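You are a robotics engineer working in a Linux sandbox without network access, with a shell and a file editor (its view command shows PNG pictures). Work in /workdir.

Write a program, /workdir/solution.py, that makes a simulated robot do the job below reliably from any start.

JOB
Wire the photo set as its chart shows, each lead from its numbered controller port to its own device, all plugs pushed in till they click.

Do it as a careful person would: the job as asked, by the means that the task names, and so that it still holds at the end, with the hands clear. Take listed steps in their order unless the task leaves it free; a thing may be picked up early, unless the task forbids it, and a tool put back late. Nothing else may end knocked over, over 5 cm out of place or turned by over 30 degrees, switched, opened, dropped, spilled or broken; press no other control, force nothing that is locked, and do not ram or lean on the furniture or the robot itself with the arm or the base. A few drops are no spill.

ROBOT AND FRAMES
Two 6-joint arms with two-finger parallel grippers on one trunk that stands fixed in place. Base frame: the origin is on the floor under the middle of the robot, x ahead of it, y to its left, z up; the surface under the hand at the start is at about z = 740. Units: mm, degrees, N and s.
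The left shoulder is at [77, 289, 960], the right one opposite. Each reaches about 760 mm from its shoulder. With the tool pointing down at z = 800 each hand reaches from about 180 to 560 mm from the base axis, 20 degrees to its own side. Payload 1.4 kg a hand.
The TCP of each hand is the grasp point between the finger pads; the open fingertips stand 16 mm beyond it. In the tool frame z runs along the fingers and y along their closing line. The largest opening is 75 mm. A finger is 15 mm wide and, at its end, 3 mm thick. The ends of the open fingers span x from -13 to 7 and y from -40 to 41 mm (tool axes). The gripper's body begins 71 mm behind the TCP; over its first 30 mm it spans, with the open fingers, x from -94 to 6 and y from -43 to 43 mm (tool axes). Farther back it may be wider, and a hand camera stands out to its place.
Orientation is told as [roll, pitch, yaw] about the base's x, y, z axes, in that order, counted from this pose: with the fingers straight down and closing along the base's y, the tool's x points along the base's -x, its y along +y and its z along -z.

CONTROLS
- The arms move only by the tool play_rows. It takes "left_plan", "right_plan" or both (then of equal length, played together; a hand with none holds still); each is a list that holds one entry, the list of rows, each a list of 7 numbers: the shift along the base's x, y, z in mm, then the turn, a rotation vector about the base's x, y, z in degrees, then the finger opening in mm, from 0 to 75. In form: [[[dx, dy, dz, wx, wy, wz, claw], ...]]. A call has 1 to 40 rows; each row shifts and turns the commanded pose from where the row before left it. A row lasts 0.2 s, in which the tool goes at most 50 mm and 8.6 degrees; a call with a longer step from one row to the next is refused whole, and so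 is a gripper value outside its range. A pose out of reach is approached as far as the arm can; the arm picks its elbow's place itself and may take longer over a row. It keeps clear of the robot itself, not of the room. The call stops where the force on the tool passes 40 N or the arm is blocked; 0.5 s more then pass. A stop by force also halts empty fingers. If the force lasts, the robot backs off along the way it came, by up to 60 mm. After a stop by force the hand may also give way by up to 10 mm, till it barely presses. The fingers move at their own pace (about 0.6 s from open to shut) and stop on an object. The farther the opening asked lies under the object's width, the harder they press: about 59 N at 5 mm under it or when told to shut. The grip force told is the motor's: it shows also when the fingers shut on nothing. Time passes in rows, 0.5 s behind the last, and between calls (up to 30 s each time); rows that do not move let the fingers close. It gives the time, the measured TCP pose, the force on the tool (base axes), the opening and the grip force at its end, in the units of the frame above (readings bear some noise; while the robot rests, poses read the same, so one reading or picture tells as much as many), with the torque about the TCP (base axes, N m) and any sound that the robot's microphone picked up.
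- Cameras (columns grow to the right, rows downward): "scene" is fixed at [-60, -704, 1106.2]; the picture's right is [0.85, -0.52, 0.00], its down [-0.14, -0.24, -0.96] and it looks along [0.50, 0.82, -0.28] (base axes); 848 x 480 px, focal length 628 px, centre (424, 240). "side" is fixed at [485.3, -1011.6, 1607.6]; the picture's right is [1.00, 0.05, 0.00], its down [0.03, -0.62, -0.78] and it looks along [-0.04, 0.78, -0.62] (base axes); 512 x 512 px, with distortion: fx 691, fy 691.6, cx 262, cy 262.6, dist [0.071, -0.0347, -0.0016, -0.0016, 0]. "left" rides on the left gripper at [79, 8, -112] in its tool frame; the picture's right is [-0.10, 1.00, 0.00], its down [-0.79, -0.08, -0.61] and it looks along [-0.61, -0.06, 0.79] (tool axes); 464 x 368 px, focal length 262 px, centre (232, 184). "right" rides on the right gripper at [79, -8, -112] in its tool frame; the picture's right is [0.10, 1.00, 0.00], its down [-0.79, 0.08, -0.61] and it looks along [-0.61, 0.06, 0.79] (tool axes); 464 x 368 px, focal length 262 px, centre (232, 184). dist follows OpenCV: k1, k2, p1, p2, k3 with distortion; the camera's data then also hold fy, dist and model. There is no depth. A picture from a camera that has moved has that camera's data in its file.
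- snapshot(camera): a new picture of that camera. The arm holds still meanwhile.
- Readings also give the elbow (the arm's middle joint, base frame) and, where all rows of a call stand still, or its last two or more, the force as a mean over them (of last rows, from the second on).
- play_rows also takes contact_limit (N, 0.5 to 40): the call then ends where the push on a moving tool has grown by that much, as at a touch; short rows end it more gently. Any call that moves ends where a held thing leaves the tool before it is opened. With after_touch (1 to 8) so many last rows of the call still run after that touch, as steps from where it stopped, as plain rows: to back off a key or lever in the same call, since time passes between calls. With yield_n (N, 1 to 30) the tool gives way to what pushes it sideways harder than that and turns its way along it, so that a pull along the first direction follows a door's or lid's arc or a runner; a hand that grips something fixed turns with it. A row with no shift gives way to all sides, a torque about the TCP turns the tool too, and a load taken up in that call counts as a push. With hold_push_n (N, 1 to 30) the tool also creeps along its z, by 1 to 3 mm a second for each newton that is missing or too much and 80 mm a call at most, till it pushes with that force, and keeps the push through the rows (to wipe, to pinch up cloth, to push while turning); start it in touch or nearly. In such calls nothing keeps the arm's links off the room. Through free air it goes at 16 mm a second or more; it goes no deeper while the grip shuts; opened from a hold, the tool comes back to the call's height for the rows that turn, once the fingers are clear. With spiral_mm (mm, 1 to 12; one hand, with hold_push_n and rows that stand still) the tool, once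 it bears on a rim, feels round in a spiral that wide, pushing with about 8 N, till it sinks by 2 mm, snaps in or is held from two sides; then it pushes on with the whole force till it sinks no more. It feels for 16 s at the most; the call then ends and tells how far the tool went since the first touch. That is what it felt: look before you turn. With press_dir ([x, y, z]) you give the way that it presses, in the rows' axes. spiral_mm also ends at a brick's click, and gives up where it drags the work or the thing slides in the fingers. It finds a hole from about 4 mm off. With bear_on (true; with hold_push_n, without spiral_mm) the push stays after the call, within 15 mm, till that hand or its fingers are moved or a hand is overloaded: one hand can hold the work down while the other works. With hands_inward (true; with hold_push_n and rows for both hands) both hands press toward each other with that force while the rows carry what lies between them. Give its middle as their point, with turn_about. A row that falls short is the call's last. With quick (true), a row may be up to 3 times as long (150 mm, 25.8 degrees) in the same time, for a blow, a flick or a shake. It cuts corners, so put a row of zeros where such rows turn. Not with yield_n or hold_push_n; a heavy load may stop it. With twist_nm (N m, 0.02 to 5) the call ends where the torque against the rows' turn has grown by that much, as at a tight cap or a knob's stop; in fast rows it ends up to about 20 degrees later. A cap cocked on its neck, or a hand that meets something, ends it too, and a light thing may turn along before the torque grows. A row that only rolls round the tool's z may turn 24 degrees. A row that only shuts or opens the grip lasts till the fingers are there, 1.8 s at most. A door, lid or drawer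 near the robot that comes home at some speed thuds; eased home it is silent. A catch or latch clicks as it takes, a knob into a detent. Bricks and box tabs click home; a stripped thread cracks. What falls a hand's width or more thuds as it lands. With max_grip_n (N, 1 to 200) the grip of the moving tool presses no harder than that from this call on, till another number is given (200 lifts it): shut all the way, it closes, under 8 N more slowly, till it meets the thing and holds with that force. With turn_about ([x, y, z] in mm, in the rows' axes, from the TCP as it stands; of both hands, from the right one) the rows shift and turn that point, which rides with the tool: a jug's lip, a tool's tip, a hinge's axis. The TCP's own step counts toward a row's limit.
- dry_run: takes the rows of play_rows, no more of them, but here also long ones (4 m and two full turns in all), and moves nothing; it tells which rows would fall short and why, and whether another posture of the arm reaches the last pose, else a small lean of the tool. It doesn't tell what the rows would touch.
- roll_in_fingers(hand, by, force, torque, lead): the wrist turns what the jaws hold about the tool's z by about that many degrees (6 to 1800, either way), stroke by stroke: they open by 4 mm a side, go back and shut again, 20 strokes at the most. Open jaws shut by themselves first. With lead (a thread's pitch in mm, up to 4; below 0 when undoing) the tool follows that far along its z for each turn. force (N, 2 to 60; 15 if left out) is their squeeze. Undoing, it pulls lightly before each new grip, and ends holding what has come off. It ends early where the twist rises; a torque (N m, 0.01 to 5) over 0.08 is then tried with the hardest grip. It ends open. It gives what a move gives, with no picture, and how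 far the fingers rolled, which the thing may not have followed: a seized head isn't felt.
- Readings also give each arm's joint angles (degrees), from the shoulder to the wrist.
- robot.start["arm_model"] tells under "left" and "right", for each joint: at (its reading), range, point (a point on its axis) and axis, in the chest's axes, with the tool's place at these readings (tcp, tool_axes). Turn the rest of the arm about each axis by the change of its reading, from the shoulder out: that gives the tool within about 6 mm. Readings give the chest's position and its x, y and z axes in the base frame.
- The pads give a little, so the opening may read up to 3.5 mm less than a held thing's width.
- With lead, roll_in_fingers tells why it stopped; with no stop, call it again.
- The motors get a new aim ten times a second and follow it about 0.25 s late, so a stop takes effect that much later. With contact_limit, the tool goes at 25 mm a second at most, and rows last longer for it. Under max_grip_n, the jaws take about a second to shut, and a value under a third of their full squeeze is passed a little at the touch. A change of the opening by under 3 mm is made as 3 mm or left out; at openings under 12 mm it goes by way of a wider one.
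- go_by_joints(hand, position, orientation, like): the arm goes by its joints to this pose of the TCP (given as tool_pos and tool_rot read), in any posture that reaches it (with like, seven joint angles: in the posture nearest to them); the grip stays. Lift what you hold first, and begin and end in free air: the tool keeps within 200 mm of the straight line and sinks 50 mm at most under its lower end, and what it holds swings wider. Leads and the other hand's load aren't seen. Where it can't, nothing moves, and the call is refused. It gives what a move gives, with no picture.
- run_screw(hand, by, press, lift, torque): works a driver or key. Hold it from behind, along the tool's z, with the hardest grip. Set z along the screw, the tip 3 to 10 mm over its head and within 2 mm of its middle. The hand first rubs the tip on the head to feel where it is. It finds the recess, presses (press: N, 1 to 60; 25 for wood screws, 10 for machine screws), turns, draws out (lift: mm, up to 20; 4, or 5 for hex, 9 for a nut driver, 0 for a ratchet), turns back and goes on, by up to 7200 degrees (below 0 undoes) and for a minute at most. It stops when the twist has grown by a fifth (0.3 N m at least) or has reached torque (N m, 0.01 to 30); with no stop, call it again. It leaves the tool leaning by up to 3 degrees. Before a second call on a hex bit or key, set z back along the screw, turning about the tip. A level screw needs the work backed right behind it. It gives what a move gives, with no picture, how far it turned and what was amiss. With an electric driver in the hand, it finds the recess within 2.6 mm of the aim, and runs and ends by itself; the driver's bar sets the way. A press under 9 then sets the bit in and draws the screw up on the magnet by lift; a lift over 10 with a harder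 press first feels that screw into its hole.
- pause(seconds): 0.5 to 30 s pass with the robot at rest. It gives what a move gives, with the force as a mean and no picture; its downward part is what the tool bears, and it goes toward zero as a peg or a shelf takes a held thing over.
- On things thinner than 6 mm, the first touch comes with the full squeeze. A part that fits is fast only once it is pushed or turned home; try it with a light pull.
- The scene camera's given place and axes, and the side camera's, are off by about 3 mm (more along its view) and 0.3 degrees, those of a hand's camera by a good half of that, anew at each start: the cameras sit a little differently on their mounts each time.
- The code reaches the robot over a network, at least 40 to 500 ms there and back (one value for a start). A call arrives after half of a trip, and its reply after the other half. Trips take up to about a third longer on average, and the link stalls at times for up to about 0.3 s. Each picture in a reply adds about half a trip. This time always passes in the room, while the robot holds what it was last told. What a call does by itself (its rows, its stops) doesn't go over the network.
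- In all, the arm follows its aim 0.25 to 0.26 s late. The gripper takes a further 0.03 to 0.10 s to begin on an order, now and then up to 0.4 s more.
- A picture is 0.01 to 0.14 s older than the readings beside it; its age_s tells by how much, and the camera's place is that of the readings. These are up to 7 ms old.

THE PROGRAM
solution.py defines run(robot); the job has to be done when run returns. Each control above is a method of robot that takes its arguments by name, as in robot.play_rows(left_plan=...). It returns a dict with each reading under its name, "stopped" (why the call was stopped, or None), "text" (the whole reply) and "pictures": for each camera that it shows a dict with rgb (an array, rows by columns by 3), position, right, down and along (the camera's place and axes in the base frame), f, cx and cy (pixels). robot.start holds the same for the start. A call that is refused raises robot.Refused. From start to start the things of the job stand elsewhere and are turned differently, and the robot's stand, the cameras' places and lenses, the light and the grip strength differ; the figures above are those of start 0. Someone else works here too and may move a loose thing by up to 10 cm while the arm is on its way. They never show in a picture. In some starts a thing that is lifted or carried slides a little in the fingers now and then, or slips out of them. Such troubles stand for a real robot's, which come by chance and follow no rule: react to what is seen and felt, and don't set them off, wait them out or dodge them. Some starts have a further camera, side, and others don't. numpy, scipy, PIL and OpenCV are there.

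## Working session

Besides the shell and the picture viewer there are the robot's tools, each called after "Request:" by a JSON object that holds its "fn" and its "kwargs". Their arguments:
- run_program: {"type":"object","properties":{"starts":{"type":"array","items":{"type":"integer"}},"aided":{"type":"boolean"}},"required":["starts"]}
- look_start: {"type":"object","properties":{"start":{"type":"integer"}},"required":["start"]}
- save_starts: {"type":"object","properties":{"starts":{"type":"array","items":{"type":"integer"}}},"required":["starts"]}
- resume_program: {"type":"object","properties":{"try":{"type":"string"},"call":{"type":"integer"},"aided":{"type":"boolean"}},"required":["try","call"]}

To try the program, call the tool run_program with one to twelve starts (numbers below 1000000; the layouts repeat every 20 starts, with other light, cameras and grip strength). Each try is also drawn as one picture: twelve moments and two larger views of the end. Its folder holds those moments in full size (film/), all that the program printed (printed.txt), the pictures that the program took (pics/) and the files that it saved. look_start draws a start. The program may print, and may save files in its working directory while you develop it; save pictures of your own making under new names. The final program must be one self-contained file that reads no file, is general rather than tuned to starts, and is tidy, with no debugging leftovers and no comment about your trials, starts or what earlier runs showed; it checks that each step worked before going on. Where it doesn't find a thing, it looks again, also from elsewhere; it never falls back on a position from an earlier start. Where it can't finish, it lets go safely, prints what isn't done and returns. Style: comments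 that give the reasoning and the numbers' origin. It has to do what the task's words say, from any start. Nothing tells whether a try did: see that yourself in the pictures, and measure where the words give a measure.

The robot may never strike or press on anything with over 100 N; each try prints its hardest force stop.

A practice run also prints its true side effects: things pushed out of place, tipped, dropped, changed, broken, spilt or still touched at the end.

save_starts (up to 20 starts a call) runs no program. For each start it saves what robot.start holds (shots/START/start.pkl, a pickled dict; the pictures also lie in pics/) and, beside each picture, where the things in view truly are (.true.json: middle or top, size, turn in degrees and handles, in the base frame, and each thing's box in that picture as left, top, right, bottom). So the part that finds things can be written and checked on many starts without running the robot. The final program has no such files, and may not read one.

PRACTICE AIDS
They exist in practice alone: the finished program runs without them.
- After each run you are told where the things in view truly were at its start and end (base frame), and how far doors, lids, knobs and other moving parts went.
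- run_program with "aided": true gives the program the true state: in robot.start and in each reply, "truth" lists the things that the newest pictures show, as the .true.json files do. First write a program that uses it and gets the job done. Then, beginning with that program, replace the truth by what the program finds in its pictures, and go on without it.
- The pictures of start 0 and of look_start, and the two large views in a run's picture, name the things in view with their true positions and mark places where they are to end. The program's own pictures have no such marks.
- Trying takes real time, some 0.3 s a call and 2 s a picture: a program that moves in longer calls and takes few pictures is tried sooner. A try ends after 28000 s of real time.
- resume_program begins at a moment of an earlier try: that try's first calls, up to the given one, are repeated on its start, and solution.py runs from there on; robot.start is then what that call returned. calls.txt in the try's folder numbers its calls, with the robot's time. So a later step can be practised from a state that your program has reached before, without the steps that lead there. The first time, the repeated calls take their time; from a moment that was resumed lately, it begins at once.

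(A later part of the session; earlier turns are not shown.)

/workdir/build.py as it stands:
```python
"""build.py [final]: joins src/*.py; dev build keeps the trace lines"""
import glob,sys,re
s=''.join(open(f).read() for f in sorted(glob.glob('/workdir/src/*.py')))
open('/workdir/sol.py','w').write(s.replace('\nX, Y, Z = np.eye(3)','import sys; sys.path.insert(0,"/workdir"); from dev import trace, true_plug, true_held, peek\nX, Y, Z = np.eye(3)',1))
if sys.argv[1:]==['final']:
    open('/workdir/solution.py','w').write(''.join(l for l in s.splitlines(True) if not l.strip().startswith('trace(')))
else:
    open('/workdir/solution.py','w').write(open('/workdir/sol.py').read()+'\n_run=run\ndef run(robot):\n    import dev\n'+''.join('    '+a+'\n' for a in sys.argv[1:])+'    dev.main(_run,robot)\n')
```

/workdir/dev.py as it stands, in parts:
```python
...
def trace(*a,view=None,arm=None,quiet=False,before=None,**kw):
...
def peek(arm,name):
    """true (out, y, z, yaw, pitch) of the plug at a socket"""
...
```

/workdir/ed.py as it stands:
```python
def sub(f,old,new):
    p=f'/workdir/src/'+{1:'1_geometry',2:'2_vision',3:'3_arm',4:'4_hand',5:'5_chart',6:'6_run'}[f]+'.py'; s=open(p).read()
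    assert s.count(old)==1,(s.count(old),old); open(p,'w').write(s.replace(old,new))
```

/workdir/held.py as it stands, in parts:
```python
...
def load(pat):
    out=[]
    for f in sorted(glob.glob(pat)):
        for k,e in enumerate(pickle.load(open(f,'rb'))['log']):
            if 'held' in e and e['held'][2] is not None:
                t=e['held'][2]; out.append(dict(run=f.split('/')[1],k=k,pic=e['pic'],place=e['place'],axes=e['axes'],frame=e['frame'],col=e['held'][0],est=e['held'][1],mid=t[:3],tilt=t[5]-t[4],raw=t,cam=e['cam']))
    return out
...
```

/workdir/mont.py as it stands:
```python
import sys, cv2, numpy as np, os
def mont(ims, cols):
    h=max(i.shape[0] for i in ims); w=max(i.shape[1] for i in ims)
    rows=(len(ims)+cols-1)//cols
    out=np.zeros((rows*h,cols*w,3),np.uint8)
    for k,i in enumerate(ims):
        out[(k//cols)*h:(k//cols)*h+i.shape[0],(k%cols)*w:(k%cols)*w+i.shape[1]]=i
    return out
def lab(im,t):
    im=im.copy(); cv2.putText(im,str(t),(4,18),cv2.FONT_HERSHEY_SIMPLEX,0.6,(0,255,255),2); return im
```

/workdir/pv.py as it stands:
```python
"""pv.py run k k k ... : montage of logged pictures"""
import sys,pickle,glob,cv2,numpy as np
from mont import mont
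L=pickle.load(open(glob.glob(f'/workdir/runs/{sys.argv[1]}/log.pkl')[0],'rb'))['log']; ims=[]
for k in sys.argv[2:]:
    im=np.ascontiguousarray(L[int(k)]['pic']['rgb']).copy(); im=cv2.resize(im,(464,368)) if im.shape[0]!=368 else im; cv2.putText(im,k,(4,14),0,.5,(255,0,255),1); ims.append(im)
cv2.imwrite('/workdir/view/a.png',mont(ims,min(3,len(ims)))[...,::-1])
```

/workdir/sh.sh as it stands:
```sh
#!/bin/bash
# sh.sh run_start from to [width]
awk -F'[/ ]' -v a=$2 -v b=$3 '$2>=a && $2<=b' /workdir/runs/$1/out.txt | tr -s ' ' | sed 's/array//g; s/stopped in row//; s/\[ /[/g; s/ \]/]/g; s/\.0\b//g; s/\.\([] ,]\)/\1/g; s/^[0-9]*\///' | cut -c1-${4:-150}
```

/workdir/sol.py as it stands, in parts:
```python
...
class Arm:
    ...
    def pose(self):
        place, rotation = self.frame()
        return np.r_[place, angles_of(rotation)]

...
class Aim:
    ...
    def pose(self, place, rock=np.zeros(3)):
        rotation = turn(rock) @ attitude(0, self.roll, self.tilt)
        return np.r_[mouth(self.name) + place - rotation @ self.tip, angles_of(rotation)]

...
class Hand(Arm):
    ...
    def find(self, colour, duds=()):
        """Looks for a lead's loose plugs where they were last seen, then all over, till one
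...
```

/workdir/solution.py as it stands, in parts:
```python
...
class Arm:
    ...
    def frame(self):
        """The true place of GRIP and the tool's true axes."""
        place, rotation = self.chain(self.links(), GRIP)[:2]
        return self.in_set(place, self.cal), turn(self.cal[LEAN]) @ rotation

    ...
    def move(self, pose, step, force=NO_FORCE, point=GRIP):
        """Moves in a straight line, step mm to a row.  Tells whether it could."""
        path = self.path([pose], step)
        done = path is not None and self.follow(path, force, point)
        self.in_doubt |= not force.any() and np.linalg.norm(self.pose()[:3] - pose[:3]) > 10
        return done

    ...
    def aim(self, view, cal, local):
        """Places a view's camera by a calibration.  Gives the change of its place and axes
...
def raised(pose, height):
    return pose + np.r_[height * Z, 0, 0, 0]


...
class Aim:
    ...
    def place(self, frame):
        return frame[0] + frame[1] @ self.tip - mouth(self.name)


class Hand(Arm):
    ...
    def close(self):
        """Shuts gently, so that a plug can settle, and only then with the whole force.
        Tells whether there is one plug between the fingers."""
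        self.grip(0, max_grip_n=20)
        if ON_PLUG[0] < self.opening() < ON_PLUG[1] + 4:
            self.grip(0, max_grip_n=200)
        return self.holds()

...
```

```bash
cd /workdir && ./sh.sh 024_start217 335 420 200
```

```text
335 move [-213.1 -192.6 40.8 14.3 0 35] miss [5.8 0.3 2.7 -0.2 0.2 0.8] 
336 move [-213.1 -192.6 8.8 14.3 0 35] miss [3.4 0.6 0.5 -0 -0.1 0.3] 
337 move [-174.4 -182.7 8.8 14.3 0 35] miss [8.1 5.3 3.4 0.4 0.4 1.4] 
338 move [-174.4 -182.7 4.8 14.3 0 35] miss [6.1 4.2 2.8 0.2 0.3 1.5] 
340 GRIP 10.4 48.2 [-167.9 -179.4 7.7 14.4 0.2 36.8]
340 SLIDE
341 move [-232.5 -197.6 17.8 14.3 0 35] miss [32.3 10.3 2.1 -0.1 0.5 2.7] 
342 move [-200.2 -187.2 74.9 14.2 0.5 37.7] miss [16.8 5.3 -1.2 0.1 0.1 1.7] 
343 #59 look 338 383 rings 0 shift [-0.5 -0.3 -0.5 -0.1 0.1 -0.1]
343 held blue 1.5 36.78 1 1 None
347 travel right [-57 -358 56.9 0 40 36.8] 0 28.21 miss [-6.1 -3.9 -0.7 -2 -0.5 -1.8] 
348 #60 look 193 234 rings 0 shift [0.5 -0.2 1.1 0.3 0 0.4]
348 held blue 1.5 36.78 1 1 None
349 move [-40 -357.6 41.9 -0 40 36.8] miss [-0.4 0 0.8 0.3 -0.2 -0.2] 
350 move [-27 -357.6 40.9 -0 40 36.8] miss [0.3 -0.8 0.8 0.1 -0.2 0.2] 
351 move [-21 -357.6 40.9 -0 40 36.8] miss [-6.2 1 -0.2 -1.6 0.9 -1.8] 
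351 TOUCH main light 40 [-5.2 -2.8 11.3]
352 move [-26.2 -357.6 13.9 -0 40 36.8] miss [-1.5 0.5 2.5 -0.5 0.4 -0.6] 
352 SWEEP -3.6 [-5.7 -3.2 -12.7]
353 move [-26.5 -356.7 44 -0 40 36.8] miss [-0.5 0.8 -6.6 -0.2 0.2 -0.4] 
353 SWEEP -2.4 [-4.9 -1.8 8.5]
354 PUSH 7 [9 -7.7 14] [1.9 -1.9 3.2] [-4, 2.5, 3] 10 
355 PUSH 12 [15.4 -5.7 17] [2.6 -1.8 4.1] [-11.1, 4.1, 2.9] 10 
356 move [-31.5 -359.8 44.6 2.6 38.2 40.9] miss [-0.4 0.9 -6.5 0.2 0.1 0.1] 
358 travel right [-57 -358 56.9 0 40 36.8] 0 17.95 miss [-2.3 0.6 -0.8 -0.6 0.3 -0.7] 
359 #61 look 178 233 rings 0 shift [-0.4 0.5 -0.2 -0 0.1 -0.1]
359 held blue 1.5 36.78 1 1 None
360 move [-40 -360 41.9 -0 40 36.8] miss [1.4 -1.2 4.7 -0.1 -0.1 0.2] 
361 move [-27 -360 40.9 -0 40 36.8] miss [1.5 0.2 1.9 0.6 -0.1 0.7] 
362 move [-21 -360 40.9 -0 40 36.8] miss [7.9 -2 8.1 1.5 -0.5 2] 
362 TOUCH main light 40 [8.9 -7.9 20.7]
363 move [-12.1 -360 13.9 -0 40 36.8] miss [7.2 -3.2 12 1.3 -0.5 2.4] 
363 SWEEP -6 [17 -9.3 -2.2]
364 PUSH 7 [15.8 -11.8 2.6] [-0 -1 0.7] [-8.6, 3.1, 2.5] 10 
365 move [-12.1 -357.8 43.5 -0 40 36.8] miss [7 -1.4 -0.1 1.2 -0.5 1.5] 
365 SWEEP -4.8 [16.9 -5.1 15]
366 PUSH 7 [16.1 -6.7 15.5] [0.6 -1.2 1.3] [-8.1, 2.9, 3] 10 
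367 PUSH 12 [15.5 -4.9 16.1] [-0.7 0 -0.6] [-13.9, 1.7, 4] 10 
368 PUSH 16 [15.7 -4.6 17.5] [-0.3 0.3 -0.3] [-10.9, 1.3, 4.7] 10 
369 PUSH 20 [15.7 -4.6 18.7] [0.1 0.5 0.1] [-14.7, 3.3, 4.1] 10 
370 PUSH 23 [15.8 -5.1 20.1] [-0.3 0.4 -0.4] [-10.6, -0.3, 5.3] 10 
371 PUSH 26 [15.7 -5.3 21.4] [-0.4 0.4 -0.9] [-9.4, 0.2, 5.6] 10 
372 PUSH 28 [15.8 -5.5 22.2] [-0.1 1.1 0.1] [-13.5, 2.9, 5.6] 10 
373 move [-31.2 -359.4 51 -0.1 41.1 36.9] miss [1.9 -0.5 -6.1 0.8 -0.4 0.8] 
375 travel right [-57 -358 56.9 0 40 36.8] 0 16.01 miss [-4.6 1.5 -0.9 -1.1 0.5 -1.8] 
376 #62 look 186 234 rings 0 shift [-0.3 0.7 -0 -0 0.1 -0.1]
376 held blue 1.5 36.78 1 1 None
377 move [-40 -362 41.9 -0 40 36.8] miss [2.3 -1.1 5 0.2 -0 0.6] 
378 move [-27 -362 40.9 -0 40 36.8] miss [-1.4 1.1 2.3 0.1 -0.1 -0.1] 
379 move [-21 -362 40.9 -0 40 36.8] miss [8.1 -2.6 7.6 1.4 -0.7 2.2] 
379 TOUCH main light 40 [9.1 -10.5 20.3]
380 move [-11.9 -362 13.9 -0 40 36.8] miss [7 -3.4 12 1.1 -0.3 2.2] 
380 SWEEP -8 [17.1 -11.5 -2.3]
381 PUSH 7 [16 -13.6 2.5] [1.1 -0.9 1.6] [-10.7, 4.9, 3.5] 10 
382 move [-11.9 -359.6 43.6 -0 40 36.8] miss [6.9 -1.9 -0.9 1.2 -0.8 1.7] 
382 SWEEP -6.8 [17 -7.4 14.3]
383 PUSH 7 [16.2 -9.3 15] [0.3 -0.7 1] [-8.4, 2.9, 3.8] 10 
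384 PUSH 12 [15.5 -7.3 16.3] [-0.4 0.5 -0.2] [-14.9, 3, 3.6] 10 
385 PUSH 16 [15.6 -7.1 17.4] [-0.3 0.5 -0.1] [-14.2, 3.4, 5.7] 10 
386 PUSH 20 [15.6 -6.8 18.6] [-0.3 0.7 -0.1] [-14.2, 1.5, 4.5] 10 
387 PUSH 23 [15.7 -7.1 20] [-0.3 0.7 -0.4] [-12.2, 0.4, 4.8] 10 
388 PUSH 26 [16 -7.1 21.4] [-0.5 0.7 -0.8] [-8.1, -3.2, 5.8] 10 
389 move [-31 -361.1 50.5 -0.5 40.7 36] miss [2.3 0.4 -6.1 0.6 -0.2 0.9] 
393 travel right [-174.4 -182.7 30.8 14.3 0 35] 0 5.74 miss [7.4 1 5.2 -0.5 -0.2 1.9] 
394 move [-174.4 -182.7 4.8 14.3 0 35] miss [28.7 7.4 19.3 -0.1 -0.2 7] 
397 move [-167 -182.4 51.4 13.8 -0.7 42.2] miss [1.7 0.3 2.7 -0.3 -0.2 0.7] 
397 RESULT blue main light False
399 travel right [-145.6 -185.4 125 80 0 0] 0 54 miss [-2.2 -0.3 2.2 0.1 -0 -0.3] 
400 #63 look 116 130 rings 0 shift [0 0.2 -0 0.1 0 0.1]
400 found blue [([-146, -201], -144, 0.83, None), ([-269, -45], 124, 0.44, None), ([-126, -180], 59, 0.44, None)]
401 travel right [-146.9 -201.8 40.8 36.2 0 15] 0 54 miss [-0.8 -0.7 -0.6 -0.1 -0.4 -0.3] 
402 #64 look 77 84 rings 0 shift [0.4 0.9 0.1 0.1 0.1 0.2]
402 close blue [-143.3 -200.3 8.4] -146 -10 0.83 None
402 RELOCATE blue [-144.5 -201.1 5.8 34 0 15] [-185.7 -140.9 5.8 116.2 0 15]
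403 move [-144.5 -201.1 13.8 34 0 15] miss [-0.3 -0.3 0.4 -0.1 -0.3 -0.1] 
404 move [-144.5 -201.1 4.8 34 0 15] miss [-2.6 0 1.3 0 0.2 -0.2] 
406 GRIP 10.4 49.8 [-149 -198.3 5.7 34.5 1.2 15.1]
407 move [-149 -198.3 60.7 34.5 1.2 15.1] miss [1.9 0.8 1.1 0.1 -0.1 0.3] 
412 travel right [-185.7 -140.9 30.8 116.2 0 15] 0 54 miss [0.8 0.9 -0.2 0.9 -0.4 0.1] 
413 move [-185.7 -140.9 4.8 116.2 0 15] miss [-5.1 -1.9 0.3 0.4 0.7 0.1] 
416 move [-186.3 -150.8 39.7 116.6 0.7 15] miss [0.8 0.7 1.3 0.4 -0.5 0.1] 
417 travel right [-190.8 -152.8 125 80 0 0] 0 54 miss [-1.1 -0.2 0.6 0.3 0 -0.1] 
418 #65 look 86 101 rings 0 shift [0 0.3 -0.1 0.2 0 0]
418 found blue [([-193, -144], -74, 0.88, None), ([-285, -6], 72, 0.48, None)]
419 travel right [-192.4 -145.8 40.8 -66.2 0 35] 0 54 miss [-0.3 1.6 1.8 0.2 0.1 -0.2] 
420 #66 look 71 87 rings 0 shift [-0.6 -1.3 0.1 -0.3 -0.1 0.1]
420 close blue [-192.2 -146.4 9.6] -79.67 -15 0.6 None
```

```bash
cd /workdir && grep -h "STOPPED" runs/0[12]*/out.txt | grep -o "limit at [0-9]* N" | sort | uniq -c; grep -h STOPPED runs/02[1-4]*/out.txt | cut -c1-330 | head -20; ls runs/024_start118
```

```text
     26 limit at 40 N
      1 limit at 41 N
      1 limit at 42 N
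      1 limit at 45 N
      1 limit at 52 N
      1 limit at 64 N
454/211 STOPPED stopped in row 9 (left hand): the arm was blocked; the commanded pose is now the measured  [-1.8, -1.1, -4.2]
816/388 STOPPED stopped in row 17 (left hand): the arm was blocked; the commanded pose is now the measured [-5.4, 3.5, -3.9]
450/264 STOPPED stopped in row 3 (left hand): the force on the tool passed its limit at 40 N (the readings [-2.7, -4.4, -5.3]
668/366 STOPPED stopped in row 12 (right hand): the force on the tool passed its limit at 40 N (the readin [7.0, 6.8, -2.3]
709/381 STOPPED stopped in row 11 (right hand): the force on the tool passed its limit at 40 N (the readin [7.3, 6.3, -1.9]
749/396 STOPPED stopped in row 10 (right hand): the force on the tool passed its limit at 40 N (the readin [7.9, 7.2, -2.0]
171/87 STOPPED stopped in row 1 (right hand): the force on the tool passed its limit at 45 N (the reading [-0.6, 0.1, 2.0]
573/321 STOPPED stopped in row 3 (right hand): the force on the tool passed its limit at 40 N (the reading [-0.5, -0.9, 3.3]
calls.txt
film
film.png
log.pkl
out.txt
pics
printed.txt
solution.py
```

```bash
cd /workdir && grep -H "limit at \(52\|64\) N" runs/0[12]*/out.txt | cut -c1-260; sed -n 80,92p runs/024_start118/calls.txt | cut -c1-300; grep -n "passed its limit" runs/024_start118/printed.txt | head; python - <<'E'
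import pickle
L=pickle.load(open('/workdir/runs/024_start118/log.pkl','rb'))
print(type(L), len(L))
for k,e in enumerate(L):
    s=str(e)
    if 'passed its limit' in s:
        i=s.find('passed its limit'); print(k, s[i-60:i+420])
E
```

```text
runs/013_start1/out.txt:240/138 STOPPED stopped in row 1 (right hand): the force on the tool passed its limit at 52 N (the readings are from after the stop); the commanded pose is now the measured one
runs/013_start1/out.txt:319/180 STOPPED stopped in row 1 (right hand): the force on the tool passed its limit at 64 N (the readings are from after the stop); the commanded pose is now the measured one
80 155.0 s play_rows
81 155.3 s snapshot
82 160.3 s play_rows
83 160.5 s snapshot
84 162.4 s play_rows
85 164.0 s play_rows
86 169.8 s play_rows
87 171.0 s play_rows
88 172.3 s play_rows
89 173.5 s play_rows
90 175.1 s play_rows
91 178.8 s play_rows
92 179.1 s snapshot
<class 'dict'> 2
```

```bash
cd /workdir && python pv.py 024_start118 18 19 20 && echo ok
```

```text
ok
```

View /workdir/view/a.png

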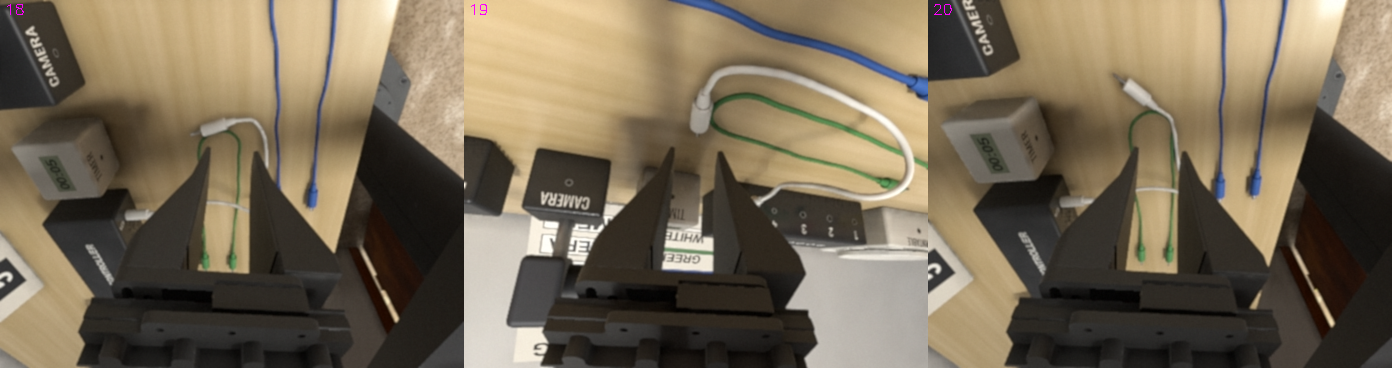

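```bash
cd /workdir && grep -h -E "GRIP|move \[.* 4\.8 " runs/02[1-4]*/out.txt | python -c "
import sys,re,numpy as np
zs=[];last=None
for l in sys.stdin:
    if 'move' in l:
        m=re.findall(r'\[([^\]]*)\]',l); last=[float(x) for x in m[1].split()]; pose=[float(x) for x in m[0].split()]
    elif 'GRIP' in l and last:
        g=float(l.split('GRIP')[1].split()[0]); zs.append((last[2],g,pose[0],pose[4],pose[5])); last=None
zs=np.array(zs); print(len(zs)); print(np.percentile(zs[:,0],[0,5,25,50,75,95,99,100]))
print(zs[np.argsort(-zs[:,0])[:15]])
print(zs[(zs[:,1]<9.5)|(zs[:,1]>12.3)])
"
```

```text
355
[-3.6    0.17   1.3    2.2    3.1    5.     6.038 11.9  ]
[[  11.9   10.   -64.7   10.    39. ]
 [   8.7    0.  -112.3    0.    35. ]
 [   6.3   10.2  -89.8   15.    35. ]
 [   6.2   10.4  -75.7   15.    35. ]
 [   5.9   10.1  -73.7  -15.    35. ]
 [   5.9   10.3  -76.1   15.    35. ]
 [   5.8   10.1  -73.7  -15.    35. ]
 [   5.8   10.5  -74.4  -15.    35. ]
 [   5.7   10.4  -33.9  -15.    42. ]
 [   5.4   10.2  -74.8   15.    35. ]
 [   5.4   10.1  -73.5  -15.    35. ]
 [   5.3   10.6  -40.8   15.    35. ]
 [   5.3   10.4  -64.9   10.    39. ]
 [   5.3   10.3  -74.9  -15.    35. ]
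 [   5.3   10.6  -41.1   15.    35. ]]
[[   2.5    5.6 -179.7    0.    40. ]
 [   8.7    0.  -112.3    0.    35. ]]
```

```bash
cd /workdir && grep -n -A26 "def pick" src/4_hand.py
```

```text
215:    def pick(self, plug, pose, wide=False, slide=False):
216-        """Takes a plug off the table.  Tells how it sits in the fingers, or None.  Coming from
217-        above, the fingers could straddle a cable that crosses the plug and lock it in.  So with
218-        slide they come down behind the strain relief, push such a cable ahead, and draw the plug
219-        out from under it."""
220-        back = np.r_[-levelled(plug).axis, 0, 0, 0]
221-        slide = slide and self.fits(pose + 60 * back, hand_skin(OPEN), 4)
222-        way_in = [(40, 35), (40, 3), (0, 3)] if slide else [(0, 8)]           # behind, above
223-        askew = abs(wrap(2 * (pose[3] - heading(plug)))) > 10
224-        self.gap = OPEN + 3 * askew if wide or askew or slide else SLIM
225-        # The table sets the height; 4.5 N keep the fingertips on it against the arm's friction.
226-        if not (all(self.move(raised(pose + far * back, high), 8) for far, high in way_in)
227-                and self.move(raised(pose, -1), 3, -4.5 * Z) and self.close()):
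228-            self.let_go()
229-            return None
230-        # The pads' give leaves a plug about 1.5 mm higher than it lay.
231-        held = Held(plug.middle[2] - PLUG_RADIUS + 1.5, self.pose()[5] - pitch_of(plug))
232-        if slide:
233-            trace("SLIDE")
234-            self.move(raised(pose + 60 * back, 12), 8)
235-        self.move(raised(self.pose(), 55), 14)
236-        return held
237-
238-    def carries(self, colour, held):
239-        """Whether the plug is still in the fingers, and no other lead's was taken for it."""
240-        view = self.look()
241-        shares = {name: view.held_share(self.likeness(view, name), self.frame(), held.tilt)
```

```bash
cd /workdir && PYTHONPATH=/workdir python - <<'E'
from ed import sub
sub(4,'''        at = aim.place(self.frame())
        trace("PUSH", force, at, ''','''        trace("PUSH", force, aim.place(self.frame()), ''')
sub(4,'''peek(self, aim.name))
        return at
''','''peek(self, aim.name))
        return aim.place(self.frame())
''')
sub(4,'''        # The table sets the height; 4.5 N keep the fingertips on it against the arm's friction.
        if not (all(self.move(raised(pose + far * back, high), 8) for far, high in way_in)
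                and self.move(raised(pose, -1), 3, -4.5 * Z) and self.close()):
''','''        # The table sets the height; 4.5 N keep the fingertips on it against the arm's friction.
        # Slim fingers that stay over 6.5 mm higher stand on something, and would wedge on it.
        if not (all(self.move(raised(pose + far * back, high), 8) for far, high in way_in)
                and self.move(raised(pose, -1), 3, -4.5 * Z)
                and (wide or self.pose()[2] < pose[2] + 6.5) and self.close()):
''')
E
python build.py final && python -m py_compile solution.py && grep -n -i -E "trace|peek|true_|truth|import dev|open\(|pickle" solution.py; awk 'length>100' solution.py | wc -l; python -m pyflakes solution.py 2>&1 | head; mkdir -p old/src_025 && cp src/*.py old/src_025/
```

```text
0
python3.13: No module named pyflakes
```

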